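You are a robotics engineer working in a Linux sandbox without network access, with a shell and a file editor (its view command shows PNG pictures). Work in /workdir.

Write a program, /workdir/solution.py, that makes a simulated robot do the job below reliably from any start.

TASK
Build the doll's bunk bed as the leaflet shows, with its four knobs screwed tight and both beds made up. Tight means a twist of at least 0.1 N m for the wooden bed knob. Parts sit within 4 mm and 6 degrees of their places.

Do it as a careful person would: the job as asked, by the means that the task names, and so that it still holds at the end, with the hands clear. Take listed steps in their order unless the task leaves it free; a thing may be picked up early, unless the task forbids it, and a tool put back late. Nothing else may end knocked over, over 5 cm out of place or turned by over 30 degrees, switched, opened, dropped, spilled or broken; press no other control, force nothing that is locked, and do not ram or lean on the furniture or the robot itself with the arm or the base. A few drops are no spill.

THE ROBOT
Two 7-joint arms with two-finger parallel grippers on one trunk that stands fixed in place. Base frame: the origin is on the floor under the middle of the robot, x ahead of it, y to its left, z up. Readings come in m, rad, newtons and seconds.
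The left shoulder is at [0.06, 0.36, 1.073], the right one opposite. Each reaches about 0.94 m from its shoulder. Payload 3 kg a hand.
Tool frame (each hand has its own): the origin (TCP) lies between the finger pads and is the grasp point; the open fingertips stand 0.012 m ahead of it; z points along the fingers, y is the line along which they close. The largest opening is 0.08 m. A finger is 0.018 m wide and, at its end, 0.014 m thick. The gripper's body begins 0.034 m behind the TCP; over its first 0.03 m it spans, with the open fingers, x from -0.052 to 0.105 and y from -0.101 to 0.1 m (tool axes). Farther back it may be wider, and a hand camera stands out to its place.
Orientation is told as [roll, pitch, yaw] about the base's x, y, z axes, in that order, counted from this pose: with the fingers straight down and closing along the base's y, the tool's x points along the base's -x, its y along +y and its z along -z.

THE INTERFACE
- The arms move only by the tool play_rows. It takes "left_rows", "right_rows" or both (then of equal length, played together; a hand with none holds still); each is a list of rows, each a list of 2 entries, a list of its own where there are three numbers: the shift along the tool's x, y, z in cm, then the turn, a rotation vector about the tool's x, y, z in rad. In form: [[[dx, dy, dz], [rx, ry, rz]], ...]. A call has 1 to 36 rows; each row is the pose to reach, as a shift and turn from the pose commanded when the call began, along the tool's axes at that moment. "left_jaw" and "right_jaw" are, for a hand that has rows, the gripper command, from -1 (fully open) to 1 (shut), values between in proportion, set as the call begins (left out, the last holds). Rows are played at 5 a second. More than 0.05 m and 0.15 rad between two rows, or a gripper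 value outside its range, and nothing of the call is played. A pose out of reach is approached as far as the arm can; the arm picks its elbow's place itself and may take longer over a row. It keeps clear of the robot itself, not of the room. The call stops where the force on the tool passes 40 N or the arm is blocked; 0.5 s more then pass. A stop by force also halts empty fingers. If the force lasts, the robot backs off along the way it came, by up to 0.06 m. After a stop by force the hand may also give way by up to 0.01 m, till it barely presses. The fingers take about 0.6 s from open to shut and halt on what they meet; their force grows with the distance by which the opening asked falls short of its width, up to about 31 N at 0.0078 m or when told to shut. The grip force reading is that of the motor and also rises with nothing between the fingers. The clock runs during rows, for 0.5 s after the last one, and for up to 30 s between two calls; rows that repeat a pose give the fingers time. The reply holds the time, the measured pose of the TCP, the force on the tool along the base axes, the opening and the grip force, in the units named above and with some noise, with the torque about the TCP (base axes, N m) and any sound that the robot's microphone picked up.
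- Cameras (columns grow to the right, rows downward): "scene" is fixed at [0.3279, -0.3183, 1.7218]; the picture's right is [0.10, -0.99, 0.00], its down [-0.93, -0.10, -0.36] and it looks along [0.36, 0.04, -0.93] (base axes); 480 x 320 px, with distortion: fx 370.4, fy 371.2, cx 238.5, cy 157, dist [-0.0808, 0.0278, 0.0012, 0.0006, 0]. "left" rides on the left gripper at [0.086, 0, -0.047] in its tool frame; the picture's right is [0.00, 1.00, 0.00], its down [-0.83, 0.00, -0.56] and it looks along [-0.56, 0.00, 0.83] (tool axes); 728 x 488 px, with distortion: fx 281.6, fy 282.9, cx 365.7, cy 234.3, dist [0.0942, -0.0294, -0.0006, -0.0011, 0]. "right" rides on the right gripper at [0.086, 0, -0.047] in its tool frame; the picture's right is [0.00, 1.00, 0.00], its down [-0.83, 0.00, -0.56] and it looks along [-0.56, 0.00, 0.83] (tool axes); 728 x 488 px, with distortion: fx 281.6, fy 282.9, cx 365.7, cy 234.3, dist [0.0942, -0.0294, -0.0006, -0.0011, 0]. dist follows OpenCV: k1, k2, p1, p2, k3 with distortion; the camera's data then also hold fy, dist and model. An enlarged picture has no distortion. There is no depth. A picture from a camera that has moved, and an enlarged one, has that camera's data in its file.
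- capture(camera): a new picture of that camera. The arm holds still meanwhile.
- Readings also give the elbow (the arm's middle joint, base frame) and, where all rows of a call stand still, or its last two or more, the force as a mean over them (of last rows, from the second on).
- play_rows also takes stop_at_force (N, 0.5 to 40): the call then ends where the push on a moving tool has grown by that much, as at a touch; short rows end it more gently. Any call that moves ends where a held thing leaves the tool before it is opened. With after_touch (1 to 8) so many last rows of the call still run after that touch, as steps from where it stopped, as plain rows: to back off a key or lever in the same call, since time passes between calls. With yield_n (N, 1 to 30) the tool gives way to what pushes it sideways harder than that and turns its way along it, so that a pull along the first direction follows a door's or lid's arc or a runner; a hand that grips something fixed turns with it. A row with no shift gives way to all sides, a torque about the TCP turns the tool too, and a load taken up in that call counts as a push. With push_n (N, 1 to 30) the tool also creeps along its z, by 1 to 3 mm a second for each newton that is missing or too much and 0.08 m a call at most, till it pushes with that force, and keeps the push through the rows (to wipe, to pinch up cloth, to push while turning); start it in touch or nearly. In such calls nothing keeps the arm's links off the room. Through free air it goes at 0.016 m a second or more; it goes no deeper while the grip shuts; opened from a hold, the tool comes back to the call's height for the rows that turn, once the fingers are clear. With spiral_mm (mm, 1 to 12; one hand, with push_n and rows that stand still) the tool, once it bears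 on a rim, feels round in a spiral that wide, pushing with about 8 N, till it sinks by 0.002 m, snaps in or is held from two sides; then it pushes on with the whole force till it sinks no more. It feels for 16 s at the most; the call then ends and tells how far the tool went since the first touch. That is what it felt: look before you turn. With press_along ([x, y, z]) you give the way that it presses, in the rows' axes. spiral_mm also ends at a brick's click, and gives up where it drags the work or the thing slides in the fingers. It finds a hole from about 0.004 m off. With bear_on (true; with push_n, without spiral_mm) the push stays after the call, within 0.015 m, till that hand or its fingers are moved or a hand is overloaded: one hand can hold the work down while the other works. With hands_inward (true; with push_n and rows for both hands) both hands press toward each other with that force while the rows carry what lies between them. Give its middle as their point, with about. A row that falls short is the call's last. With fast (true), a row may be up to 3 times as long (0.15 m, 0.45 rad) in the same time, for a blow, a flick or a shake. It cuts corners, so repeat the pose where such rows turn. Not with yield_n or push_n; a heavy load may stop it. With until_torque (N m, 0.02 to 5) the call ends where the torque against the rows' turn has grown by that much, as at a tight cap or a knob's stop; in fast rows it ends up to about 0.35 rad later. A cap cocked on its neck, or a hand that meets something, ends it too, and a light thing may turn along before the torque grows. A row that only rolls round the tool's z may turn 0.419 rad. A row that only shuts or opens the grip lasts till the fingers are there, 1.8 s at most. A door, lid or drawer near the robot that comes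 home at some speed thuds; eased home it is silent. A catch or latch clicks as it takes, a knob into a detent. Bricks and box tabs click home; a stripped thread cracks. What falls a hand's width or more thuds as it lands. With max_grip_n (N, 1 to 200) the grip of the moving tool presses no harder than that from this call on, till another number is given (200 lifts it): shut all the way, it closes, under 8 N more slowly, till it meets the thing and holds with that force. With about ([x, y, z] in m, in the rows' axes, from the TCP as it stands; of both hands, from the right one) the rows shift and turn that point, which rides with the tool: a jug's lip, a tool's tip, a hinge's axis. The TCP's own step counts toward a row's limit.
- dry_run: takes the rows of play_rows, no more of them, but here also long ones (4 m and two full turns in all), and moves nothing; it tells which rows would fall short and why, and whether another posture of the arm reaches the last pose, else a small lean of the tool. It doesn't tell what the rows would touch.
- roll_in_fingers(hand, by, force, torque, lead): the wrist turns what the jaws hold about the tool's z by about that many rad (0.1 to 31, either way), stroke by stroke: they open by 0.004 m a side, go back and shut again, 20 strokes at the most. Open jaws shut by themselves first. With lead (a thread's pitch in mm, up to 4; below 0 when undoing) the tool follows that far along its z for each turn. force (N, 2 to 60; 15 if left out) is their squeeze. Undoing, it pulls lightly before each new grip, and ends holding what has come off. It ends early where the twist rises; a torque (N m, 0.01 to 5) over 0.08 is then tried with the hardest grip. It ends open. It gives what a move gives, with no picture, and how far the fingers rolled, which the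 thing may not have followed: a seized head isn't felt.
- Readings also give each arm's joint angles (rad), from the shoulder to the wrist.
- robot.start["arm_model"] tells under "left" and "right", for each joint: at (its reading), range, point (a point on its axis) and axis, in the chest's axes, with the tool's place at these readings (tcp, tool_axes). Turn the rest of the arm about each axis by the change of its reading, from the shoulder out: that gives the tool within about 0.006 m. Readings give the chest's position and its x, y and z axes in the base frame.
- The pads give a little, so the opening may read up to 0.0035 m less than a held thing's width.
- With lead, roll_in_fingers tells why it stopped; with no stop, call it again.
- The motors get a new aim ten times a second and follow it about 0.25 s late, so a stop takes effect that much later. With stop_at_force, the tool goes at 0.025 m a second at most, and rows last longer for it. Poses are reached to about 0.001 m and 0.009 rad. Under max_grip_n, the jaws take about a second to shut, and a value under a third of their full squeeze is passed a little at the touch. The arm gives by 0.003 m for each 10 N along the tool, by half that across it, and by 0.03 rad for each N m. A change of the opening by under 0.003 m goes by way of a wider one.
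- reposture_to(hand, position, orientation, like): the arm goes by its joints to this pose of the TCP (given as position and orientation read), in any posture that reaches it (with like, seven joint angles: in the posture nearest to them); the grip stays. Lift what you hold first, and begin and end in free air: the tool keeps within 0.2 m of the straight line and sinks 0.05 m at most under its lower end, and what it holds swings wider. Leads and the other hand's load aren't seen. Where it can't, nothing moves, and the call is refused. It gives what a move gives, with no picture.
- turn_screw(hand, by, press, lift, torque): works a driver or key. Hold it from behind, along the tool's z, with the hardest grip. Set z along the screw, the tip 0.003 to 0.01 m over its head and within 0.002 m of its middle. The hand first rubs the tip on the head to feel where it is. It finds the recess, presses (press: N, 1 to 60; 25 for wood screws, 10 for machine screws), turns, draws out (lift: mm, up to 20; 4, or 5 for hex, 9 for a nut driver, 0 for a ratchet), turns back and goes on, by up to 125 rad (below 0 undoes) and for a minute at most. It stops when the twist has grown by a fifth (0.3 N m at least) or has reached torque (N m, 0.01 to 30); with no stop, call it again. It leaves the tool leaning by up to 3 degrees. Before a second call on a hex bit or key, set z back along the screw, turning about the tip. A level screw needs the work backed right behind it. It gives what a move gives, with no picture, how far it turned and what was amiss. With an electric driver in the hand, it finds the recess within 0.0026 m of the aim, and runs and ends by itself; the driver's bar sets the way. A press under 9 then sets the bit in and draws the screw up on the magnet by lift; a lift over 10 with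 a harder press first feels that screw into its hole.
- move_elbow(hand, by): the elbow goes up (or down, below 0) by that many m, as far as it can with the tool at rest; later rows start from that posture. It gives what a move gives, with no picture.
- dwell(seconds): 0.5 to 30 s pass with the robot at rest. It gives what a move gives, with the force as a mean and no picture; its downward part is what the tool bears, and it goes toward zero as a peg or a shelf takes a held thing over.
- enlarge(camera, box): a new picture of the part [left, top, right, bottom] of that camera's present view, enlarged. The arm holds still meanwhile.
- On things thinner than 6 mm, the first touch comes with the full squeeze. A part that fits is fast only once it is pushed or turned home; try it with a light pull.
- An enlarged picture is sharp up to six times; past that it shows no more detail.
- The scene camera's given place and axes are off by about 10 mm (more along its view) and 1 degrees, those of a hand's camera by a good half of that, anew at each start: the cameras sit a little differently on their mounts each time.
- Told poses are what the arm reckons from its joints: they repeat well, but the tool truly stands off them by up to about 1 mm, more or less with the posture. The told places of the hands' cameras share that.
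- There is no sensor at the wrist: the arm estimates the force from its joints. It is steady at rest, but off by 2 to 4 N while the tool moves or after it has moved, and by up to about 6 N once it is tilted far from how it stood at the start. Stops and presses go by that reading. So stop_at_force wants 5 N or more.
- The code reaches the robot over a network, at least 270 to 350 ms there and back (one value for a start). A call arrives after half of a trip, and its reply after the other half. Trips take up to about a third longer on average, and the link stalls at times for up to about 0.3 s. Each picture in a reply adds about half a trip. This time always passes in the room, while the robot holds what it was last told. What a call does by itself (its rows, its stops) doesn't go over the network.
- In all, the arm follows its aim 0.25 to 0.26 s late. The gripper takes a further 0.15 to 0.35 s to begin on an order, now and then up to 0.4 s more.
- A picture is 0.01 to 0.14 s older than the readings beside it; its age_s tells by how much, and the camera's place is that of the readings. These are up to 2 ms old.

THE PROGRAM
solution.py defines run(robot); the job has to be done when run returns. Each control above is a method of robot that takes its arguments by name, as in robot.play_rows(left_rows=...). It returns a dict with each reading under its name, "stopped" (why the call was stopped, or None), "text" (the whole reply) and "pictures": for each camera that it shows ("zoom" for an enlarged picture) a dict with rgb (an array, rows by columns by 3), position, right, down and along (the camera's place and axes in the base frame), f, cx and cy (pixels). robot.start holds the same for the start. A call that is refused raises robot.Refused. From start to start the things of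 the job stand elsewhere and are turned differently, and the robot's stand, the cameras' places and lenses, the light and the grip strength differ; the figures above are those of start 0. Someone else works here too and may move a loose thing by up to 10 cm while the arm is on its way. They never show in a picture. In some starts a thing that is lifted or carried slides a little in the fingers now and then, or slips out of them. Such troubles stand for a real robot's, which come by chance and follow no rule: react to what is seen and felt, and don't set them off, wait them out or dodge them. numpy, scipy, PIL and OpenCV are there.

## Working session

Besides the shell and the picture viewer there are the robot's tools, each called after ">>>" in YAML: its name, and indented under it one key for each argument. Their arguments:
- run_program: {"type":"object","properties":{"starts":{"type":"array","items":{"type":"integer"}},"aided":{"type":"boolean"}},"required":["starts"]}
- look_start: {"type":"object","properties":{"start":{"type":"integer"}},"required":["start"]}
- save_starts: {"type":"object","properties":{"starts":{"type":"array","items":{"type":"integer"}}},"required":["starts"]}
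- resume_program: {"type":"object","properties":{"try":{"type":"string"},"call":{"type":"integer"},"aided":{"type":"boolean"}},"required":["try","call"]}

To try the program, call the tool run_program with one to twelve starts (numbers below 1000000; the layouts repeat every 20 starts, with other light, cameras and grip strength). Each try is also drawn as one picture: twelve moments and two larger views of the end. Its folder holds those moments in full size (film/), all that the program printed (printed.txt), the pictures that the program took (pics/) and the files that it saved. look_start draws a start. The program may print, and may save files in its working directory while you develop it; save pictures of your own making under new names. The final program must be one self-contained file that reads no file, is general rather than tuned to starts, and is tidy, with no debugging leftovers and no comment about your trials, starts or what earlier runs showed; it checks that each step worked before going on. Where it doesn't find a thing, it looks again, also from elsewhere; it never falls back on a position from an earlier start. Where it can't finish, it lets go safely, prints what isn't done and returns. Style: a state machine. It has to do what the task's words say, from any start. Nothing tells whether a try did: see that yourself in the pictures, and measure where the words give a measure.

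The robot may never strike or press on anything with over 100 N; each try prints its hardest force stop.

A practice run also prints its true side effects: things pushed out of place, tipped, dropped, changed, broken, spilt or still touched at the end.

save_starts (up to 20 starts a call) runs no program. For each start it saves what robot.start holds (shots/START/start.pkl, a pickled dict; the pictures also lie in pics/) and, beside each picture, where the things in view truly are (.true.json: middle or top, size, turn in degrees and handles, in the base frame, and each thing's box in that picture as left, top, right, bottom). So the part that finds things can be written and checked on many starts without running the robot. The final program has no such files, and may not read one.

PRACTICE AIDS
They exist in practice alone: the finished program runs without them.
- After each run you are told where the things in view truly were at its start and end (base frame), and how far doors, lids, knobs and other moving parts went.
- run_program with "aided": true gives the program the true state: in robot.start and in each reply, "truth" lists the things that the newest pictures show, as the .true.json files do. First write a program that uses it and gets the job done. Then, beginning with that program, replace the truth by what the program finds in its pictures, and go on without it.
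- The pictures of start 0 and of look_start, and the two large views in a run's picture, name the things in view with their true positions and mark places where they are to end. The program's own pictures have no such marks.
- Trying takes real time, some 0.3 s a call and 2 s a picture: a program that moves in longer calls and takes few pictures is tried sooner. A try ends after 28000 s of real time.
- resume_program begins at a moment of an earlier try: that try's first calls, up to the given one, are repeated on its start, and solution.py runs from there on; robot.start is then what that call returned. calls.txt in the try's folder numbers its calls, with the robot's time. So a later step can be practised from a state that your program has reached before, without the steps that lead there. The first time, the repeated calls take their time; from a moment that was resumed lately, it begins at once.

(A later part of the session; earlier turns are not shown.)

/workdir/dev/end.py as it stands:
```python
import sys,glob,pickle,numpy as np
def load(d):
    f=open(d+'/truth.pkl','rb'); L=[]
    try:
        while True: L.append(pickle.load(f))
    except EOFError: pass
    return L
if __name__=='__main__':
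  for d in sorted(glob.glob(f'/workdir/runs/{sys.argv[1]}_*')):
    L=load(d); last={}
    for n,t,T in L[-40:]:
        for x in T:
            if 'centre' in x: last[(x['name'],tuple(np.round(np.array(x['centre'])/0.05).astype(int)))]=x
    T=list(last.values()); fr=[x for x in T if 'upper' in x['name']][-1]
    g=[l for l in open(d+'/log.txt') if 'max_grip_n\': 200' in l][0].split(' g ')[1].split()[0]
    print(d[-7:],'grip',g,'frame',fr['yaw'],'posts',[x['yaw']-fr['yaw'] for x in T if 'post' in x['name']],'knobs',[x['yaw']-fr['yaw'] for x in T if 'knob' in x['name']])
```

>>> run_program:
  starts: [52,53,54,55,56,57,58,59,60,61,62,63]
  aided: true

```text
start 52: the program ran to its end; ended at 1439 s after 590 calls; force stops 0; side effects: none; picture: runs/023_start52/film.png
truly, at the start (base frame, m): upper bunk frame middle [0.898, -0.339, 0.737], turned -45.0 degrees; bed post middle [0.488, 0.099, 0.788], turned -45.0 degrees; bed post middle [0.53, 0.057, 0.788], turned -45.0 degrees; bed post middle [0.573, 0.014, 0.788], turned -45.0 degrees; bed post middle [0.615, -0.028, 0.788], turned -45.0 degrees; doll mattress middle [0.795, -0.392, 0.74], turned -45.0 degrees; blue doll pillow middle [0.885, -0.482, 0.737], turned -45.0 degrees; doll mattress middle [0.728, -0.46, 0.74], turned -45.0 degrees; purple doll pillow middle [0.818, -0.549, 0.737], turned -45.0 degrees; guard rail middle [0.467, -0.156, 0.749], turned -45.0 degrees; bunk ladder middle [0.368, -0.064, 0.798], turned -45.0 degrees; wooden bed knob middle [0.438, 0.049, 0.739], turned -45.0 degrees; wooden bed knob middle [0.481, 0.007, 0.739], turned -45.0 degrees; wooden bed knob middle [0.523, -0.035, 0.739], turned -45.0 degrees; wooden bed knob middle [0.566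, -0.078, 0.739], turned -45.0 degrees; doll bunk leaflet middle [0.832, -0.012, 0.853], turned -45.0 degrees
truly, at the end (base frame, m): upper bunk frame middle [0.675, -0.203, 0.852], turned -46.0 degrees; bed post middle [0.588, -0.165, 0.811], turned -46.0 degrees; bed post middle [0.71, -0.294, 0.811], turned -45.0 degrees; bed post middle [0.642, -0.113, 0.811], turned -50.0 degrees; bed post middle [0.765, -0.241, 0.811], turned -46.0 degrees; doll mattress middle [0.675, -0.204, 0.761], turned -46.0 degrees; blue doll pillow middle [0.636, -0.163, 0.78], turned -46.0 degrees; doll mattress middle [0.675, -0.204, 0.86], turned -47.0 degrees; purple doll pillow middle [0.636, -0.162, 0.879], turned -46.0 degrees; guard rail middle [0.634, -0.209, 0.869], turned -46.0 degrees; bunk ladder middle [0.684, -0.269, 0.798], turned -46.0 degrees; wooden bed knob middle [0.765, -0.241, 0.87], turned -174.0 degrees; wooden bed knob middle [0.709, -0.294, 0.87], turned -21.0 degrees; wooden bed knob middle [0.588, -0.165, 0.87], turned -11.0 degrees; wooden bed knob middle [0.642, -0.113, 0.87], turned -36.0 degrees
approach: the mattress is not where it was
carry: the blue pillow slipped out of the fingers
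carry: the right hand did not arrive: stopped in row 7 (right hand): the held thing left the tool; the commanded pose is now the measured one
carry: the upper frame slipped out of the fingers
carry: the knob slipped out of the fingers
approach: the mattress is not where it was
carry: the purple pillow slipped out of the fingers
The bunk bed is built.
t 1439.1 calls 590 cpu 103

start 53: the program ran to its end; ended at 1516 s after 620 calls; force stops 0; side effects: none; picture: runs/023_start53/film.png
truly, at the start (base frame, m): upper bunk frame middle [0.898, -0.34, 0.737], turned -45.0 degrees; bed post middle [0.488, 0.099, 0.788], turned -45.0 degrees; bed post middle [0.53, 0.056, 0.788], turned -45.0 degrees; bed post middle [0.573, 0.014, 0.788], turned -45.0 degrees; bed post middle [0.615, -0.028, 0.788], turned -45.0 degrees; doll mattress middle [0.795, -0.393, 0.74], turned -45.0 degrees; blue doll pillow middle [0.885, -0.482, 0.737], turned -45.0 degrees; doll mattress middle [0.728, -0.46, 0.74], turned -45.0 degrees; purple doll pillow middle [0.818, -0.55, 0.737], turned -45.0 degrees; guard rail middle [0.467, -0.156, 0.749], turned -45.0 degrees; bunk ladder middle [0.368, -0.064, 0.798], turned -45.0 degrees; wooden bed knob middle [0.438, 0.049, 0.739], turned -45.0 degrees; wooden bed knob middle [0.481, 0.007, 0.739], turned -45.0 degrees; wooden bed knob middle [0.523, -0.035, 0.739], turned -45.0 degrees; wooden bed knob middle [0.566, -0.078, 0.739], turned -45.0 degrees; lower bunk frame middle [0.668, -0.202, 0.749], turned -45.0 degrees
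truly, at the end (base frame, m): upper bunk frame middle [0.671, -0.203, 0.852], turned -48.0 degrees; bed post middle [0.583, -0.164, 0.811], turned -47.0 degrees; bed post middle [0.703, -0.295, 0.811], turned -48.0 degrees; bed post middle [0.639, -0.112, 0.811], turned -46.0 degrees; bed post middle [0.759, -0.244, 0.811], turned -47.0 degrees; doll mattress middle [0.67, -0.203, 0.761], turned -47.0 degrees; blue doll pillow middle [0.632, -0.162, 0.78], turned -47.0 degrees; doll mattress middle [0.671, -0.203, 0.86], turned -47.0 degrees; purple doll pillow middle [0.631, -0.16, 0.879], turned -48.0 degrees; guard rail middle [0.462, -0.161, 0.753], turned -45.0 degrees; bunk ladder middle [0.678, -0.269, 0.798], turned -47.0 degrees; wooden bed knob middle [0.703, -0.295, 0.87], turned -32.0 degrees; wooden bed knob middle [0.639, -0.112, 0.87], turned -74.0 degrees; wooden bed knob middle [0.583, -0.164, 0.87], turned -17.0 degrees; wooden bed knob middle [0.577, -0.115, 0.74], turned -173.0 degrees; lower bunk frame middle [0.671, -0.204, 0.749], turned -47.0 degrees
approach: the mattress is not where it was
approach: the knob is not where it was
check: the knob does not sit right
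carry: the knob slipped out of the fingers
clear_way: there is no way to take the knob
clear_way: there is no way to take the knob
clear_way: there is no way to take the knob
tighten_knobs: the left hand did not arrive: it fell short
carry: the guard rail slipped out of the fingers
t 1515.4 calls 620 cpu 151

start 54: the program ran to its end; ended at 1364 s after 557 calls; force stops 0; side effects: none; picture: runs/023_start54/film.png
truly, at the start (base frame, m): upper bunk frame middle [0.898, -0.339, 0.737], turned -45.0 degrees; bed post middle [0.488, 0.099, 0.788], turned -45.0 degrees; bed post middle [0.53, 0.057, 0.788], turned -45.0 degrees; bed post middle [0.573, 0.014, 0.788], turned -45.0 degrees; bed post middle [0.615, -0.028, 0.788], turned -45.0 degrees; doll mattress middle [0.795, -0.392, 0.74], turned -45.0 degrees; blue doll pillow middle [0.885, -0.482, 0.737], turned -45.0 degrees; doll mattress middle [0.728, -0.46, 0.74], turned -45.0 degrees; purple doll pillow middle [0.818, -0.549, 0.737], turned -45.0 degrees; guard rail middle [0.467, -0.156, 0.749], turned -45.0 degrees; bunk ladder middle [0.368, -0.064, 0.798], turned -45.0 degrees; wooden bed knob middle [0.438, 0.049, 0.739], turned -45.0 degrees; wooden bed knob middle [0.481, 0.007, 0.739], turned -45.0 degrees; wooden bed knob middle [0.523, -0.035, 0.739], turned -45.0 degrees; wooden bed knob middle [0.566, -0.078, 0.739], turned -45.0 degrees; doll bunk leaflet middle [0.857, -0.037, 0.853], turned -44.0 degrees
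truly, at the end (base frame, m): upper bunk frame middle [0.674, -0.2, 0.852], turned -46.0 degrees; bed post middle [0.586, -0.161, 0.811], turned -47.0 degrees; bed post middle [0.707, -0.291, 0.811], turned -47.0 degrees; bed post middle [0.641, -0.11, 0.811], turned -50.0 degrees; bed post middle [0.763, -0.239, 0.811], turned -51.0 degrees; doll mattress middle [0.674, -0.2, 0.761], turned -46.0 degrees; blue doll pillow middle [0.636, -0.159, 0.78], turned -46.0 degrees; doll mattress middle [0.674, -0.2, 0.86], turned -47.0 degrees; purple doll pillow middle [0.635, -0.158, 0.879], turned -47.0 degrees; guard rail middle [0.633, -0.206, 0.869], turned -47.0 degrees; bunk ladder middle [0.681, -0.265, 0.798], turned -46.0 degrees; wooden bed knob middle [0.763, -0.239, 0.87], turned -166.0 degrees; wooden bed knob middle [0.707, -0.291, 0.87], turned -19.0 degrees; wooden bed knob middle [0.641, -0.11, 0.87], turned -76.0 degrees; wooden bed knob middle [0.586, -0.161, 0.87], turned 112.0 degrees
approach: the mattress is not where it was
carry: the guard rail slipped out of the fingers
carry: the guard rail slipped out of the fingers
The bunk bed is built.
t 1363.3 calls 557 cpu 92

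start 55: the program ran to its end; ended at 1271 s after 519 calls; force stops 0; side effects: none; picture: runs/023_start55/film.png
truly, at the start (base frame, m): upper bunk frame middle [0.898, -0.34, 0.737], turned -45.0 degrees; bed post middle [0.488, 0.099, 0.788], turned -45.0 degrees; bed post middle [0.53, 0.056, 0.788], turned -45.0 degrees; bed post middle [0.573, 0.014, 0.788], turned -45.0 degrees; bed post middle [0.615, -0.028, 0.788], turned -45.0 degrees; doll mattress middle [0.795, -0.393, 0.74], turned -45.0 degrees; blue doll pillow middle [0.885, -0.482, 0.737], turned -45.0 degrees; doll mattress middle [0.728, -0.46, 0.74], turned -45.0 degrees; purple doll pillow middle [0.818, -0.55, 0.737], turned -45.0 degrees; guard rail middle [0.467, -0.156, 0.749], turned -45.0 degrees; wooden bed knob middle [0.438, 0.049, 0.739], turned -45.0 degrees; wooden bed knob middle [0.481, 0.007, 0.739], turned -45.0 degrees; wooden bed knob middle [0.523, -0.035, 0.739], turned -45.0 degrees; wooden bed knob middle [0.566, -0.078, 0.739], turned -45.0 degrees; lower bunk frame middle [0.668, -0.202, 0.749], turned -45.0 degrees; green project board middle [0.647, -0.223, 0.738], turned -45.0 degrees
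truly, at the end (base frame, m): upper bunk frame middle [0.664, -0.202, 0.852], turned -48.0 degrees; bed post middle [0.578, -0.161, 0.811], turned -48.0 degrees; bed post middle [0.695, -0.294, 0.811], turned -53.0 degrees; bed post middle [0.634, -0.111, 0.811], turned -48.0 degrees; bed post middle [0.752, -0.243, 0.811], turned -49.0 degrees; doll mattress middle [0.665, -0.203, 0.761], turned -48.0 degrees; blue doll pillow middle [0.628, -0.162, 0.78], turned -48.0 degrees; doll mattress middle [0.663, -0.202, 0.86], turned -48.0 degrees; purple doll pillow middle [0.626, -0.16, 0.879], turned -48.0 degrees; guard rail middle [0.622, -0.208, 0.869], turned -48.0 degrees; bunk ladder middle [0.67, -0.268, 0.798], turned -48.0 degrees; wooden bed knob middle [0.753, -0.243, 0.87], turned 178.0 degrees; wooden bed knob middle [0.695, -0.294, 0.87], turned -27.0 degrees; wooden bed knob middle [0.634, -0.111, 0.87], turned -77.0 degrees; wooden bed knob middle [0.578, -0.161, 0.87], turned 59.0 degrees
carry: the post slipped out of the fingers
carry: the guard rail slipped out of the fingers
The bunk bed is built.
t 1270.8 calls 519 cpu 90

start 56: the program ran to its end; ended at 1509 s after 600 calls; force stops 0; side effects: none; picture: runs/023_start56/film.png
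truly, at the start (base frame, m): upper bunk frame middle [0.898, -0.339, 0.737], turned -45.0 degrees; bed post middle [0.488, 0.099, 0.788], turned -45.0 degrees; bed post middle [0.53, 0.057, 0.788], turned -45.0 degrees; bed post middle [0.573, 0.014, 0.788], turned -45.0 degrees; bed post middle [0.615, -0.028, 0.788], turned -45.0 degrees; doll mattress middle [0.795, -0.392, 0.74], turned -45.0 degrees; blue doll pillow middle [0.885, -0.482, 0.737], turned -45.0 degrees; doll mattress middle [0.728, -0.46, 0.74], turned -45.0 degrees; purple doll pillow middle [0.818, -0.549, 0.737], turned -45.0 degrees; guard rail middle [0.467, -0.156, 0.749], turned -45.0 degrees; bunk ladder middle [0.368, -0.064, 0.798], turned -45.0 degrees; wooden bed knob middle [0.438, 0.049, 0.739], turned -45.0 degrees; wooden bed knob middle [0.481, 0.007, 0.739], turned -45.0 degrees; wooden bed knob middle [0.523, -0.035, 0.739], turned -45.0 degrees; wooden bed knob middle [0.566, -0.078, 0.739], turned -45.0 degrees; doll bunk leaflet middle [0.807, 0.002, 0.853], turned -44.0 degrees
truly, at the end (base frame, m): upper bunk frame middle [0.663, -0.192, 0.852], turned -47.0 degrees; bed post middle [0.576, -0.153, 0.811], turned -45.0 degrees; bed post middle [0.696, -0.283, 0.811], turned -46.0 degrees; bed post middle [0.631, -0.102, 0.811], turned -47.0 degrees; bed post middle [0.752, -0.231, 0.811], turned -52.0 degrees; doll mattress middle [0.662, -0.192, 0.761], turned -47.0 degrees; blue doll pillow middle [0.622, -0.152, 0.78], turned -47.0 degrees; doll mattress middle [0.6, -0.243, 0.74], turned -48.0 degrees; purple doll pillow middle [0.627, -0.151, 0.857], turned -48.0 degrees; guard rail middle [0.467, -0.156, 0.749], turned -45.0 degrees; bunk ladder middle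 [0.368, -0.064, 0.798], turned -45.0 degrees; wooden bed knob middle [0.752, -0.231, 0.87], turned -138.0 degrees; wooden bed knob middle [0.696, -0.283, 0.87], turned -20.0 degrees; wooden bed knob middle [0.576, -0.153, 0.87], turned 53.0 degrees; wooden bed knob middle [0.631, -0.102, 0.87], turned -26.0 degrees; lower bunk frame middle [0.664, -0.192, 0.749], turned -47.0 degrees
carry: the post slipped out of the fingers
carry: the knob slipped out of the fingers
carry: the mattress slipped out of the fingers
clear_way: there is no way to take the mattress
clear_way: there is no way to take the mattress
check: the purple pillow does not sit right
check: the purple pillow does not sit right
check: the purple pillow does not sit right
clear_way: there is no way to take the purple pillow
clear_way: there is no way to take the purple pillow
t 1508.3 calls 600 cpu 172

start 57: the program ran to its end; ended at 1419 s after 592 calls; force stops 0; side effects: none; picture: runs/023_start57/film.png
truly, at the start (base frame, m): upper bunk frame middle [0.898, -0.339, 0.737], turned -45.0 degrees; bed post middle [0.488, 0.099, 0.788], turned -45.0 degrees; bed post middle [0.53, 0.057, 0.788], turned -45.0 degrees; bed post middle [0.573, 0.014, 0.788], turned -45.0 degrees; bed post middle [0.615, -0.028, 0.788], turned -45.0 degrees; doll mattress middle [0.795, -0.392, 0.74], turned -45.0 degrees; blue doll pillow middle [0.885, -0.482, 0.737], turned -45.0 degrees; doll mattress middle [0.728, -0.46, 0.74], turned -45.0 degrees; purple doll pillow middle [0.818, -0.549, 0.737], turned -45.0 degrees; guard rail middle [0.467, -0.156, 0.749], turned -45.0 degrees; bunk ladder middle [0.368, -0.064, 0.798], turned -45.0 degrees; wooden bed knob middle [0.438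, 0.049, 0.739], turned -45.0 degrees; wooden bed knob middle [0.481, 0.007, 0.739], turned -45.0 degrees; wooden bed knob middle [0.523, -0.035, 0.739], turned -45.0 degrees; wooden bed knob middle [0.566, -0.078, 0.739], turned -45.0 degrees; green project board middle [0.647, -0.223, 0.738], turned -45.0 degrees
truly, at the end (base frame, m): upper bunk frame middle [0.673, -0.203, 0.852], turned -47.0 degrees; bed post middle [0.585, -0.163, 0.811], turned -50.0 degrees; bed post middle [0.706, -0.293, 0.811], turned -46.0 degrees; bed post middle [0.641, -0.111, 0.811], turned -47.0 degrees; bed post middle [0.762, -0.242, 0.811], turned -47.0 degrees; doll mattress middle [0.673, -0.202, 0.761], turned -47.0 degrees; blue doll pillow middle [0.636, -0.16, 0.78], turned -47.0 degrees; doll mattress middle [0.672, -0.202, 0.86], turned -47.0 degrees; purple doll pillow middle [0.635, -0.16, 0.879], turned -48.0 degrees; guard rail middle [0.632, -0.209, 0.869], turned -47.0 degrees; bunk ladder middle [0.68, -0.268, 0.798], turned -47.0 degrees; wooden bed knob middle [0.762, -0.242, 0.87], turned 13.0 degrees; wooden bed knob middle [0.706, -0.293, 0.87], turned -27.0 degrees; wooden bed knob middle [0.585, -0.163, 0.87], turned -24.0 degrees; wooden bed knob middle [0.641, -0.111, 0.87], turned 4.0 degrees
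carry: the upper frame slipped out of the fingers
carry: the knob slipped out of the fingers
carry: the guard rail slipped out of the fingers
The bunk bed is built.
t 1418.6 calls 592 cpu 111

start 58: the program ran to its end; ended at 1234 s after 493 calls; force stops 0; side effects: none; picture: runs/023_start58/film.png
truly, at the start (base frame, m): upper bunk frame middle [0.898, -0.339, 0.737], turned -45.0 degrees; bed post middle [0.488, 0.099, 0.788], turned -45.0 degrees; bed post middle [0.53, 0.057, 0.788], turned -45.0 degrees; bed post middle [0.573, 0.014, 0.788], turned -45.0 degrees; bed post middle [0.615, -0.028, 0.788], turned -45.0 degrees; doll mattress middle [0.795, -0.392, 0.74], turned -45.0 degrees; blue doll pillow middle [0.885, -0.482, 0.737], turned -45.0 degrees; doll mattress middle [0.728, -0.46, 0.74], turned -45.0 degrees; purple doll pillow middle [0.818, -0.549, 0.737], turned -45.0 degrees; guard rail middle [0.467, -0.156, 0.749], turned -45.0 degrees; bunk ladder middle [0.368, -0.064, 0.798], turned -45.0 degrees; wooden bed knob middle [0.438, 0.049, 0.739], turned -45.0 degrees; wooden bed knob middle [0.481, 0.007, 0.739], turned -45.0 degrees; wooden bed knob middle [0.523, -0.035, 0.739], turned -45.0 degrees; wooden bed knob middle [0.566, -0.078, 0.739], turned -45.0 degrees; green project board middle [0.647, -0.223, 0.738], turned -45.0 degrees
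truly, at the end (base frame, m): upper bunk frame middle [0.672, -0.203, 0.852], turned -47.0 degrees; bed post middle [0.584, -0.164, 0.811], turned -48.0 degrees; bed post middle [0.705, -0.294, 0.811], turned -47.0 degrees; bed post middle [0.639, -0.113, 0.811], turned -47.0 degrees; bed post middle [0.761, -0.242, 0.811], turned -46.0 degrees; doll mattress middle [0.672, -0.203, 0.761], turned -46.0 degrees; blue doll pillow middle [0.632, -0.162, 0.78], turned -47.0 degrees; doll mattress middle [0.672, -0.203, 0.86], turned -47.0 degrees; purple doll pillow middle [0.633, -0.162, 0.879], turned -47.0 degrees; guard rail middle [0.631, -0.209, 0.869], turned -47.0 degrees; bunk ladder middle [0.681, -0.269, 0.798], turned -47.0 degrees; wooden bed knob middle [0.761, -0.242, 0.87], turned -179.0 degrees; wooden bed knob middle [0.705, -0.294, 0.87], turned -21.0 degrees; wooden bed knob middle [0.639, -0.113, 0.87], turned -77.0 degrees; wooden bed knob middle [0.584, -0.164, 0.87], turned 120.0 degrees
carry: the mattress slipped out of the fingers
carry: the guard rail slipped out of the fingers
The bunk bed is built.
t 1233.7 calls 493 cpu 77

start 59: the program ran to its end; ended at 1506 s after 467 calls; force stops 0; side effects: none; picture: runs/023_start59/film.png
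truly, at the start (base frame, m): upper bunk frame middle [0.898, -0.339, 0.737], turned -45.0 degrees; bed post middle [0.488, 0.099, 0.788], turned -45.0 degrees; bed post middle [0.53, 0.057, 0.788], turned -45.0 degrees; bed post middle [0.573, 0.014, 0.788], turned -45.0 degrees; bed post middle [0.615, -0.028, 0.788], turned -45.0 degrees; doll mattress middle [0.795, -0.392, 0.74], turned -45.0 degrees; blue doll pillow middle [0.885, -0.482, 0.737], turned -45.0 degrees; doll mattress middle [0.728, -0.46, 0.74], turned -45.0 degrees; purple doll pillow middle [0.818, -0.549, 0.737], turned -45.0 degrees; guard rail middle [0.467, -0.156, 0.749], turned -45.0 degrees; bunk ladder middle [0.368, -0.064, 0.798], turned -45.0 degrees; wooden bed knob middle [0.438, 0.049, 0.739], turned -45.0 degrees; wooden bed knob middle [0.481, 0.007, 0.739], turned -45.0 degrees; wooden bed knob middle [0.523, -0.035, 0.739], turned -45.0 degrees; wooden bed knob middle [0.566, -0.078, 0.739], turned -45.0 degrees; doll bunk leaflet middle [0.817, 0.008, 0.853], turned -48.0 degrees
truly, at the end (base frame, m): upper bunk frame middle [0.672, -0.203, 0.852], turned -46.0 degrees; bed post middle [0.583, -0.165, 0.811], turned -47.0 degrees; bed post middle [0.707, -0.293, 0.811], turned -47.0 degrees; bed post middle [0.637, -0.112, 0.811], turned -46.0 degrees; bed post middle [0.761, -0.24, 0.811], turned -46.0 degrees; doll mattress middle [0.811, -0.402, 0.74], turned -45.0 degrees; blue doll pillow middle [0.631, -0.16, 0.758], turned -46.0 degrees; doll mattress middle [0.761, -0.432, 0.74], turned -45.0 degrees; purple doll pillow middle [0.819, -0.549, 0.737], turned -45.0 degrees; guard rail middle [0.467, -0.156, 0.749], turned -45.0 degrees; bunk ladder middle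 [0.368, -0.064, 0.798], turned -45.0 degrees; wooden bed knob middle [0.707, -0.293, 0.87], turned -26.0 degrees; wooden bed knob middle [0.637, -0.112, 0.87], turned -82.0 degrees; wooden bed knob middle [0.582, -0.165, 0.87], turned -14.0 degrees; wooden bed knob middle [0.857, -0.34, 0.739], turned -38.0 degrees; lower bunk frame middle [0.672, -0.203, 0.749], turned -46.0 degrees
carry: the mattress slipped out of the fingers
approach: the mattress is not where it was
grasp: the right hand did not arrive: stopped in row 3 (right hand): the held thing left the tool; the commanded pose is now the measured one
grasp: the fingers missed the mattress
survey: no mattress is to be seen
check: the blue pillow does not sit right
clear_way: there is no way to take the blue pillow
clear_way: there is no way to take the blue pillow
survey: no knob is to be seen
survey: no knob is to be seen
survey: no knob is to be seen
t 1505.5 calls 467 cpu 452

start 60: the program ran to its end; ended at 1501 s after 591 calls; force stops 0; side effects: none; picture: runs/023_start60/film.png
truly, at the start (base frame, m): upper bunk frame middle [0.898, -0.34, 0.737], turned -45.0 degrees; bed post middle [0.488, 0.099, 0.788], turned -45.0 degrees; bed post middle [0.53, 0.056, 0.788], turned -45.0 degrees; bed post middle [0.573, 0.014, 0.788], turned -45.0 degrees; bed post middle [0.615, -0.028, 0.788], turned -45.0 degrees; doll mattress middle [0.795, -0.393, 0.74], turned -45.0 degrees; blue doll pillow middle [0.885, -0.482, 0.737], turned -45.0 degrees; doll mattress middle [0.728, -0.46, 0.74], turned -45.0 degrees; purple doll pillow middle [0.818, -0.55, 0.737], turned -45.0 degrees; guard rail middle [0.467, -0.156, 0.749], turned -45.0 degrees; bunk ladder middle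 [0.368, -0.064, 0.798], turned -45.0 degrees; wooden bed knob middle [0.438, 0.049, 0.739], turned -45.0 degrees; wooden bed knob middle [0.481, 0.007, 0.739], turned -45.0 degrees; wooden bed knob middle [0.523, -0.035, 0.739], turned -45.0 degrees; wooden bed knob middle [0.566, -0.078, 0.739], turned -45.0 degrees; lower bunk frame middle [0.668, -0.202, 0.749], turned -45.0 degrees
truly, at the end (base frame, m): upper bunk frame middle [0.665, -0.208, 0.852], turned -47.0 degrees; bed post middle [0.577, -0.168, 0.811], turned -47.0 degrees; bed post middle [0.698, -0.298, 0.811], turned -47.0 degrees; bed post middle [0.632, -0.116, 0.811], turned -51.0 degrees; bed post middle [0.754, -0.247, 0.811], turned -48.0 degrees; doll mattress middle [0.666, -0.206, 0.761], turned -47.0 degrees; blue doll pillow middle [0.626, -0.165, 0.78], turned -47.0 degrees; doll mattress middle [0.664, -0.209, 0.86], turned -47.0 degrees; purple doll pillow middle [0.625, -0.166, 0.879], turned -48.0 degrees; guard rail middle [0.467, -0.156, 0.749], turned -45.0 degrees; bunk ladder middle [0.368, -0.064, 0.798], turned -45.0 degrees; wooden bed knob middle [0.754, -0.247, 0.87], turned -172.0 degrees; wooden bed knob middle [0.698, -0.298, 0.87], turned -24.0 degrees; wooden bed knob middle [0.577, -0.168, 0.87], turned 112.0 degrees; wooden bed knob middle [0.632, -0.116, 0.87], turned 144.0 degrees; green project board middle [0.647, -0.223, 0.738], turned -45.0 degrees
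carry: the knob slipped out of the fingers
grasp: the fingers missed the knob
t 1500.6 calls 591 cpu 681

start 61: the program ran to its end; ended at 311 s after 142 calls; force stops 0; side effects: none; picture: runs/023_start61/film.png
truly, at the start (base frame, m): upper bunk frame middle [0.898, -0.339, 0.737], turned -45.0 degrees; bed post middle [0.488, 0.099, 0.788], turned -45.0 degrees; bed post middle [0.53, 0.057, 0.788], turned -45.0 degrees; bed post middle [0.573, 0.014, 0.788], turned -45.0 degrees; bed post middle [0.615, -0.028, 0.788], turned -45.0 degrees; doll mattress middle [0.795, -0.392, 0.74], turned -45.0 degrees; blue doll pillow middle [0.885, -0.482, 0.737], turned -45.0 degrees; doll mattress middle [0.728, -0.46, 0.74], turned -45.0 degrees; purple doll pillow middle [0.818, -0.549, 0.737], turned -45.0 degrees; guard rail middle [0.467, -0.156, 0.749], turned -45.0 degrees; bunk ladder middle [0.368, -0.064, 0.798], turned -45.0 degrees; wooden bed knob middle [0.438, 0.049, 0.739], turned -45.0 degrees; wooden bed knob middle [0.481, 0.007, 0.739], turned -45.0 degrees; wooden bed knob middle [0.523, -0.035, 0.739], turned -45.0 degrees; wooden bed knob middle [0.566, -0.078, 0.739], turned -45.0 degrees; doll bunk leaflet middle [0.829, -0.016, 0.853], turned -46.0 degrees
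truly, at the end (base frame, m): upper bunk frame middle [0.898, -0.339, 0.737], turned -45.0 degrees; bed post middle [0.704, -0.292, 0.811], turned -45.0 degrees; bed post middle [0.632, -0.112, 0.811], turned -45.0 degrees; bed post middle [0.758, -0.238, 0.811], turned -45.0 degrees; bed post middle [0.691, -0.121, 0.736], turned -71.0 degrees; doll mattress middle [0.668, -0.202, 0.761], turned -45.0 degrees; blue doll pillow middle [0.628, -0.162, 0.78], turned -45.0 degrees; doll mattress middle [0.728, -0.46, 0.74], turned -45.0 degrees; purple doll pillow middle [0.818, -0.549, 0.737], turned -45.0 degrees; guard rail middle [0.467, -0.156, 0.749], turned -45.0 degrees; bunk ladder middle [0.368, -0.064, 0.798], turned -45.0 degrees; wooden bed knob middle [0.438, 0.049, 0.739], turned -45.0 degrees; wooden bed knob middle [0.481, 0.007, 0.739], turned -45.0 degrees; wooden bed knob middle [0.523, -0.035, 0.739], turned -45.0 degrees; wooden bed knob middle [0.566, -0.078, 0.739], turned -45.0 degrees; lower bunk frame middle [0.668, -0.202, 0.749], turned -45.0 degrees
carry: the post slipped out of the fingers
clear_way: there is no way to take the post
clear_way: there is no way to take the post
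clear_way: there is no way to take the post
t 310.3 calls 142 cpu 69

start 62: the program ran to its end; ended at 770 s after 342 calls; force stops 0; side effects: none; picture: runs/023_start62/film.png
truly, at the start (base frame, m): upper bunk frame middle [0.898, -0.34, 0.737], turned -45.0 degrees; bed post middle [0.488, 0.099, 0.788], turned -45.0 degrees; bed post middle [0.53, 0.056, 0.788], turned -45.0 degrees; bed post middle [0.573, 0.014, 0.788], turned -45.0 degrees; bed post middle [0.615, -0.028, 0.788], turned -45.0 degrees; doll mattress middle [0.795, -0.393, 0.74], turned -45.0 degrees; blue doll pillow middle [0.885, -0.482, 0.737], turned -45.0 degrees; doll mattress middle [0.728, -0.46, 0.74], turned -45.0 degrees; purple doll pillow middle [0.818, -0.55, 0.737], turned -45.0 degrees; guard rail middle [0.467, -0.156, 0.749], turned -45.0 degrees; bunk ladder middle [0.368, -0.064, 0.798], turned -45.0 degrees; wooden bed knob middle [0.438, 0.049, 0.739], turned -45.0 degrees; wooden bed knob middle [0.481, 0.007, 0.739], turned -45.0 degrees; wooden bed knob middle [0.523, -0.035, 0.739], turned -45.0 degrees; wooden bed knob middle [0.566, -0.078, 0.739], turned -45.0 degrees; doll bunk leaflet middle [0.846, -0.034, 0.853], turned -44.0 degrees
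truly, at the end (base frame, m): upper bunk frame middle [0.898, -0.34, 0.737], turned -45.0 degrees; bed post middle [0.488, 0.099, 0.788], turned -45.0 degrees; bed post middle [0.721, -0.294, 0.811], turned -40.0 degrees; bed post middle [0.636, -0.12, 0.811], turned -41.0 degrees; bed post middle [0.77, -0.237, 0.811], turned -41.0 degrees; doll mattress middle [0.679, -0.208, 0.761], turned 140.0 degrees; blue doll pillow middle [0.638, -0.17, 0.78], turned -42.0 degrees; doll mattress middle [0.728, -0.46, 0.74], turned -45.0 degrees; purple doll pillow middle [0.818, -0.55, 0.737], turned -45.0 degrees; guard rail middle [0.467, -0.156, 0.749], turned -45.0 degrees; bunk ladder middle [0.368, -0.064, 0.798], turned -45.0 degrees; wooden bed knob middle [0.438, 0.049, 0.739], turned -45.0 degrees; wooden bed knob middle [0.481, 0.007, 0.739], turned -45.0 degrees; wooden bed knob middle [0.523, -0.035, 0.739], turned -45.0 degrees; wooden bed knob middle [0.566, -0.078, 0.739], turned -45.0 degrees; doll bunk leaflet middle [0.846, -0.034, 0.853], turned -44.0 degrees
carry: the mattress slipped out of the fingers
approach: the blue pillow is not where it was
check: the blue pillow does not sit right
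check: the blue pillow does not sit right
seat: the post does not go in
seat: the post does not go in
seat: the post does not go in
seat: the post does not go in
seat: the post does not go in
approach: the right hand did not arrive: it fell short
survey: the right hand did not arrive: it fell short
survey: the right hand did not arrive: it fell short
t 769.4 calls 342 cpu 86

start 63: the program ran to its end; ended at 1318 s after 550 calls; force stops 0; side effects: none; picture: runs/023_start63/film.png
truly, at the start (base frame, m): upper bunk frame middle [0.898, -0.339, 0.737], turned -45.0 degrees; bed post middle [0.488, 0.099, 0.788], turned -45.0 degrees; bed post middle [0.53, 0.057, 0.788], turned -45.0 degrees; bed post middle [0.573, 0.014, 0.788], turned -45.0 degrees; bed post middle [0.615, -0.028, 0.788], turned -45.0 degrees; doll mattress middle [0.795, -0.392, 0.74], turned -45.0 degrees; blue doll pillow middle [0.885, -0.482, 0.737], turned -45.0 degrees; doll mattress middle [0.728, -0.46, 0.74], turned -45.0 degrees; purple doll pillow middle [0.818, -0.549, 0.737], turned -45.0 degrees; guard rail middle [0.467, -0.156, 0.749], turned -45.0 degrees; bunk ladder middle [0.368, -0.064, 0.798], turned -45.0 degrees; wooden bed knob middle [0.438, 0.049, 0.739], turned -45.0 degrees; wooden bed knob middle [0.481, 0.007, 0.739], turned -45.0 degrees; wooden bed knob middle [0.523, -0.035, 0.739], turned -45.0 degrees; wooden bed knob middle [0.566, -0.078, 0.739], turned -45.0 degrees; doll bunk leaflet middle [0.825, 0.0, 0.853], turned -41.0 degrees
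truly, at the end (base frame, m): upper bunk frame middle [0.663, -0.203, 0.852], turned -49.0 degrees; bed post middle [0.577, -0.162, 0.811], turned -49.0 degrees; bed post middle [0.694, -0.295, 0.811], turned -53.0 degrees; bed post middle [0.634, -0.112, 0.811], turned -48.0 degrees; bed post middle [0.751, -0.245, 0.811], turned -49.0 degrees; doll mattress middle [0.663, -0.204, 0.761], turned -49.0 degrees; blue doll pillow middle [0.626, -0.161, 0.78], turned -49.0 degrees; doll mattress middle [0.662, -0.202, 0.86], turned -49.0 degrees; purple doll pillow middle [0.625, -0.16, 0.879], turned -48.0 degrees; guard rail middle [0.621, -0.208, 0.869], turned -49.0 degrees; bunk ladder middle [0.67, -0.269, 0.798], turned -49.0 degrees; wooden bed knob middle [0.751, -0.245, 0.87], turned 177.0 degrees; wooden bed knob middle [0.694, -0.295, 0.87], turned -28.0 degrees; wooden bed knob middle [0.634, -0.112, 0.87], turned -76.0 degrees; wooden bed knob middle [0.577, -0.162, 0.87], turned 52.0 degrees
approach: the blue pillow is not where it was
carry: the knob slipped out of the fingers
carry: the guard rail slipped out of the fingers
The bunk bed is built.
t 1318.2 calls 550 cpu 84
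```

```bash
cd /workdir && python dev/end.py 023 2>&1 | tail -14; grep -H "SCENARIO\|DROP\|TROUBLE\|GIVEUP\|leant" runs/023_*/log.txt | sed 's#runs/023_start##; s#/log.txt##; s/np.float64//g' | cut -c1-150
```

```text
start52 grip 41.1 frame -46.0 posts [0.0, 1.0, -4.0, 0.0] knobs [-128.0, 25.0, 35.0, 10.0]
start53 grip 37.8 frame -48.0 posts [1.0, 0.0, 2.0, 1.0] knobs [16.0, -26.0, 31.0, -125.0]
start54 grip 38.0 frame -46.0 posts [-1.0, -1.0, -4.0, -5.0] knobs [-120.0, 27.0, -30.0, 158.0]
start55 grip 25.1 frame -48.0 posts [0.0, -5.0, 0.0, -1.0] knobs [226.0, 21.0, -29.0, 107.0]
start56 grip 36.0 frame -47.0 posts [2.0, 1.0, 0.0, -5.0] knobs [-91.0, 27.0, 100.0, 21.0]
start57 grip 26.3 frame -47.0 posts [-3.0, 1.0, 0.0, 0.0] knobs [60.0, 20.0, 23.0, 51.0]
start58 grip 22.5 frame -47.0 posts [-1.0, 0.0, 0.0, 1.0] knobs [-132.0, 26.0, -30.0, 167.0]
start59 grip 33.6 frame -46.0 posts [-1.0, -1.0, 0.0, 0.0] knobs [20.0, -36.0, 32.0, 8.0]
start60 grip 34.9 frame -47.0 posts [0.0, 0.0, -4.0, -1.0] knobs [-125.0, 23.0, 159.0, 191.0]
start61 grip 20.3 frame -45.0 posts [0.0, 0.0, 0.0, -26.0, 0.0, 0.0] knobs [0.0, 0.0, 0.0, 0.0]
start62 grip 43.8 frame -45.0 posts [0.0, 5.0, 4.0, 4.0, 0.0, 0.0, 0.0, 5.0] knobs [0.0, 0.0, 0.0, 0.0]
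start63 grip 24.1 frame -49.0 posts [0.0, -4.0, 1.0, 0.0] knobs [226.0, 21.0, -27.0, 101.0]
52:SCENARIO [1, 8, 12] [(0.35992816733422517), (0.0), (0.0681070652778919)]
52:TROUBLE the mattress is not where it was
52:DROP blue pillow mid 0.36 [239.8  -2.7  57.2   0.1   0.  180. ]
52:TROUBLE the blue pillow slipped out of the fingers
52:TROUBLE the right hand did not arrive: stopped in row 7 (right hand): the held thing left the tool; the commanded pose is now the measured one
52:TROUBLE the upper frame slipped out of the fingers
52:DROP knob mid 0.0 [222.1  44.9  28.6   0.   -0.   15.5]
52:TROUBLE the knob slipped out of the fingers
52:TROUBLE the mattress is not where it was
52:DROP purple pillow mid 0.07 [ 353.1 -110.3   61.2   -0.4   -0.2 -179.9]
52:TROUBLE the purple pillow slipped out of the fingers
53:SCENARIO [9, 14] [(0.9788026938069287), (0.15782378539315323)]
53:TROUBLE the mattress is not where it was
53:TROUBLE the knob is not where it was
53:TROUBLE the knob does not sit right
53:DROP knob mid 0.98 [ 90.2 -11.8 170.5   0.   -0.3  58.1]
53:TROUBLE the knob slipped out of the fingers
53:TROUBLE there is no way to take the knob
53:TROUBLE there is no way to take the knob
53:TROUBLE there is no way to take the knob
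53:GIVEUP knob
53:TROUBLE the left hand did not arrive: it fell short
53:DROP guard rail mid 0.16 [-174.3  -80.2   62.1    0.     0.     0.1]
53:TROUBLE the guard rail slipped out of the fingers
54:SCENARIO [14] [(0.3171668024005815)]
54:TROUBLE the mattress is not where it was
54:DROP guard rail mid 0.32 [-174.   -80.3  121.6    0.    -0.2 -180. ]
54:TROUBLE the guard rail slipped out of the fingers
54:TROUBLE the guard rail slipped out of the fingers
55:SCENARIO [3, 14] [(0.0), (0.14853049130553286)]
55:DROP post mid 0.0 [-219.7  114.7   31.5    0.    -0.    -0.4]
55:TROUBLE the post slipped out of the fingers
55:DROP guard rail mid 0.15 [-174.9  -79.8   60.9    0.    -0.2  179.9]
55:TROUBLE the guard rail slipped out of the fingers
56:SCENARIO [2, 10, 11] [(0.9026054872026209), (0.0), (0.9328053325114691)]
56:DROP post mid 0.9 [90.3 67.7 57.1  0.4 -0.  -0.5]
56:TROUBLE the post slipped out of the fingers
56:DROP knob mid 0.0 [-337.8   44.2   27.7   -0.    -0.    -0.3]
56:TROUBLE the knob slipped out of the fingers
56:DROP mattress mid 0.93 [-10.5 -11.4 165.7  -0.1   0.1  -2.1]
56:TROUBLE the mattress slipped out of the fingers
56:TROUBLE there is no way to take the mattress
56:TROUBLE there is no way to take the mattress
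56:GIVEUP mattress
56:TROUBLE the purple pillow does not sit right
56:TROUBLE the purple pillow does not sit right
56:TROUBLE the purple pillow does not sit right
56:TROUBLE there is no way to take the purple pillow
56:TROUBLE there is no way to take the purple pillow
56:GIVEUP purple pillow
57:SCENARIO [6, 10, 14] [(0.34692301764277045), (0.44999102110431544), (0.0)]
57:DROP upper frame mid 0.35 [260.6  95.1 153.6   0.   -0.2   0. ]
57:TROUBLE the upper frame slipped out of the fingers
57:DROP knob mid 0.45 [-222.2   50.6  168.8   -0.     0.3   -7.5]
57:TROUBLE the knob slipped out of the fingers
57:DROP guard rail mid 0.0 [-173.2  -79.6   32.1    0.    -0.  -180. ]
57:TROUBLE the guard rail slipped out of the fingers
58:SCENARIO [0, 14] [(0.38482002773359214), (0.0)]
58:DROP mattress mid 0.38 [189.5 -15.7  55.3  -0.1  -0.1   0. ]
58:TROUBLE the mattress slipped out of the fingers
58:   #310 t=790.4 r 13 {} [ 93.6  66.5 148.2] wr -150 q7 1.524 w 21.8 g 7.2 F [-0.7, 1.6, -1.5] Tz 0.18 post/knob -6/-8 fr -47  ['the left wrist lean
58:   #311 t=795.1 r 17 {'right_jaw': 0.2} [ 93.2  67.6 150.1] wr 151 q7 -3.304 w 31.7 g 0.1 F [-1.6, -0.3, -2.2] Tz -0.01 post/knob -4/-6 fr -47  ['t
58:   #323 t=830.9 r 12 {'right_jaw': 0.2} [ 92.6  67.7 149.5] wr 30 q7 -1.365 w 31.5 g 0.0 F [0.4, 0.3, -0.1] Tz -0.03 post/knob -5/-130 fr -47  ['th
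58:DROP guard rail mid 0.0 [-174.1  -79.9   31.8    0.     0.     0.1]
58:TROUBLE the guard rail slipped out of the fingers
59:SCENARIO [0] [(0.1622936514675426)]
59:DROP mattress mid 0.16 [ 225.2  -16.    54.5    0.    -0.2 -179.9]
59:TROUBLE the mattress slipped out of the fingers
59:TROUBLE the mattress is not where it was
59:TROUBLE the right hand did not arrive: stopped in row 3 (right hand): the held thing left the tool; the commanded pose is now the measured one
59:TROUBLE the fingers missed the mattress
59:TROUBLE no mattress is to be seen
59:GIVEUP mattress
59:TROUBLE the blue pillow does not sit right
59:TROUBLE there is no way to take the blue pillow
59:TROUBLE there is no way to take the blue pillow
59:GIVEUP blue pillow
59:TROUBLE no knob is to be seen
59:TROUBLE no knob is to be seen
59:TROUBLE no knob is to be seen
59:GIVEUP knob
60:SCENARIO [7, 14] [(0.0), (0.07920195969635946)]
60:DROP knob mid 0.0 [218.2  44.4  29.4   0.   -0.   14.1]
60:TROUBLE the knob slipped out of the fingers
60:TROUBLE the fingers missed the knob
61:SCENARIO [2, 9, 12] [(0.21233577610261456), (0.844079394262857), (0.0)]
61:DROP post mid 0.21 [-160.6  113.3   57.9    0.     0.    -0.4]
61:TROUBLE the post slipped out of the fingers
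61:TROUBLE there is no way to take the post
61:TROUBLE there is no way to take the post
61:TROUBLE there is no way to take the post
61:GIVEUP post
62:SCENARIO [0, 7, 13] [(0.5827546151793047), (0.0), (0.10643207065299198)]
62:DROP mattress mid 0.58 [112.8 -17.   54.2  -0.   -0.3  -0.1]
62:TROUBLE the mattress slipped out of the fingers
62:TROUBLE the blue pillow is not where it was
62:TROUBLE the blue pillow does not sit right
62:TROUBLE the blue pillow does not sit right
62:TROUBLE the post does not go in
62:TROUBLE the post does not go in
62:TROUBLE the post does not go in
62:TROUBLE the post does not go in
62:TROUBLE the post does not go in
62:TROUBLE the right hand did not arrive: it fell short
62:TROUBLE the right hand did not arrive: it fell short
62:TROUBLE the right hand did not arrive: it fell short
62:GIVEUP post
63:SCENARIO [7, 14] [(0.3361369007043421), (0.0)]
63:TROUBLE the blue pillow is not where it was
63:DROP knob mid 0.34 [167.4  34.9 154.6   0.2   0.   23.4]
63:TROUBLE the knob slipped out of the fingers
63:DROP guard rail mid 0.0 [-174.6  -80.9   31.8   -0.    -0.  -180. ]
63:TROUBLE the guard rail slipped out of the fingers
```

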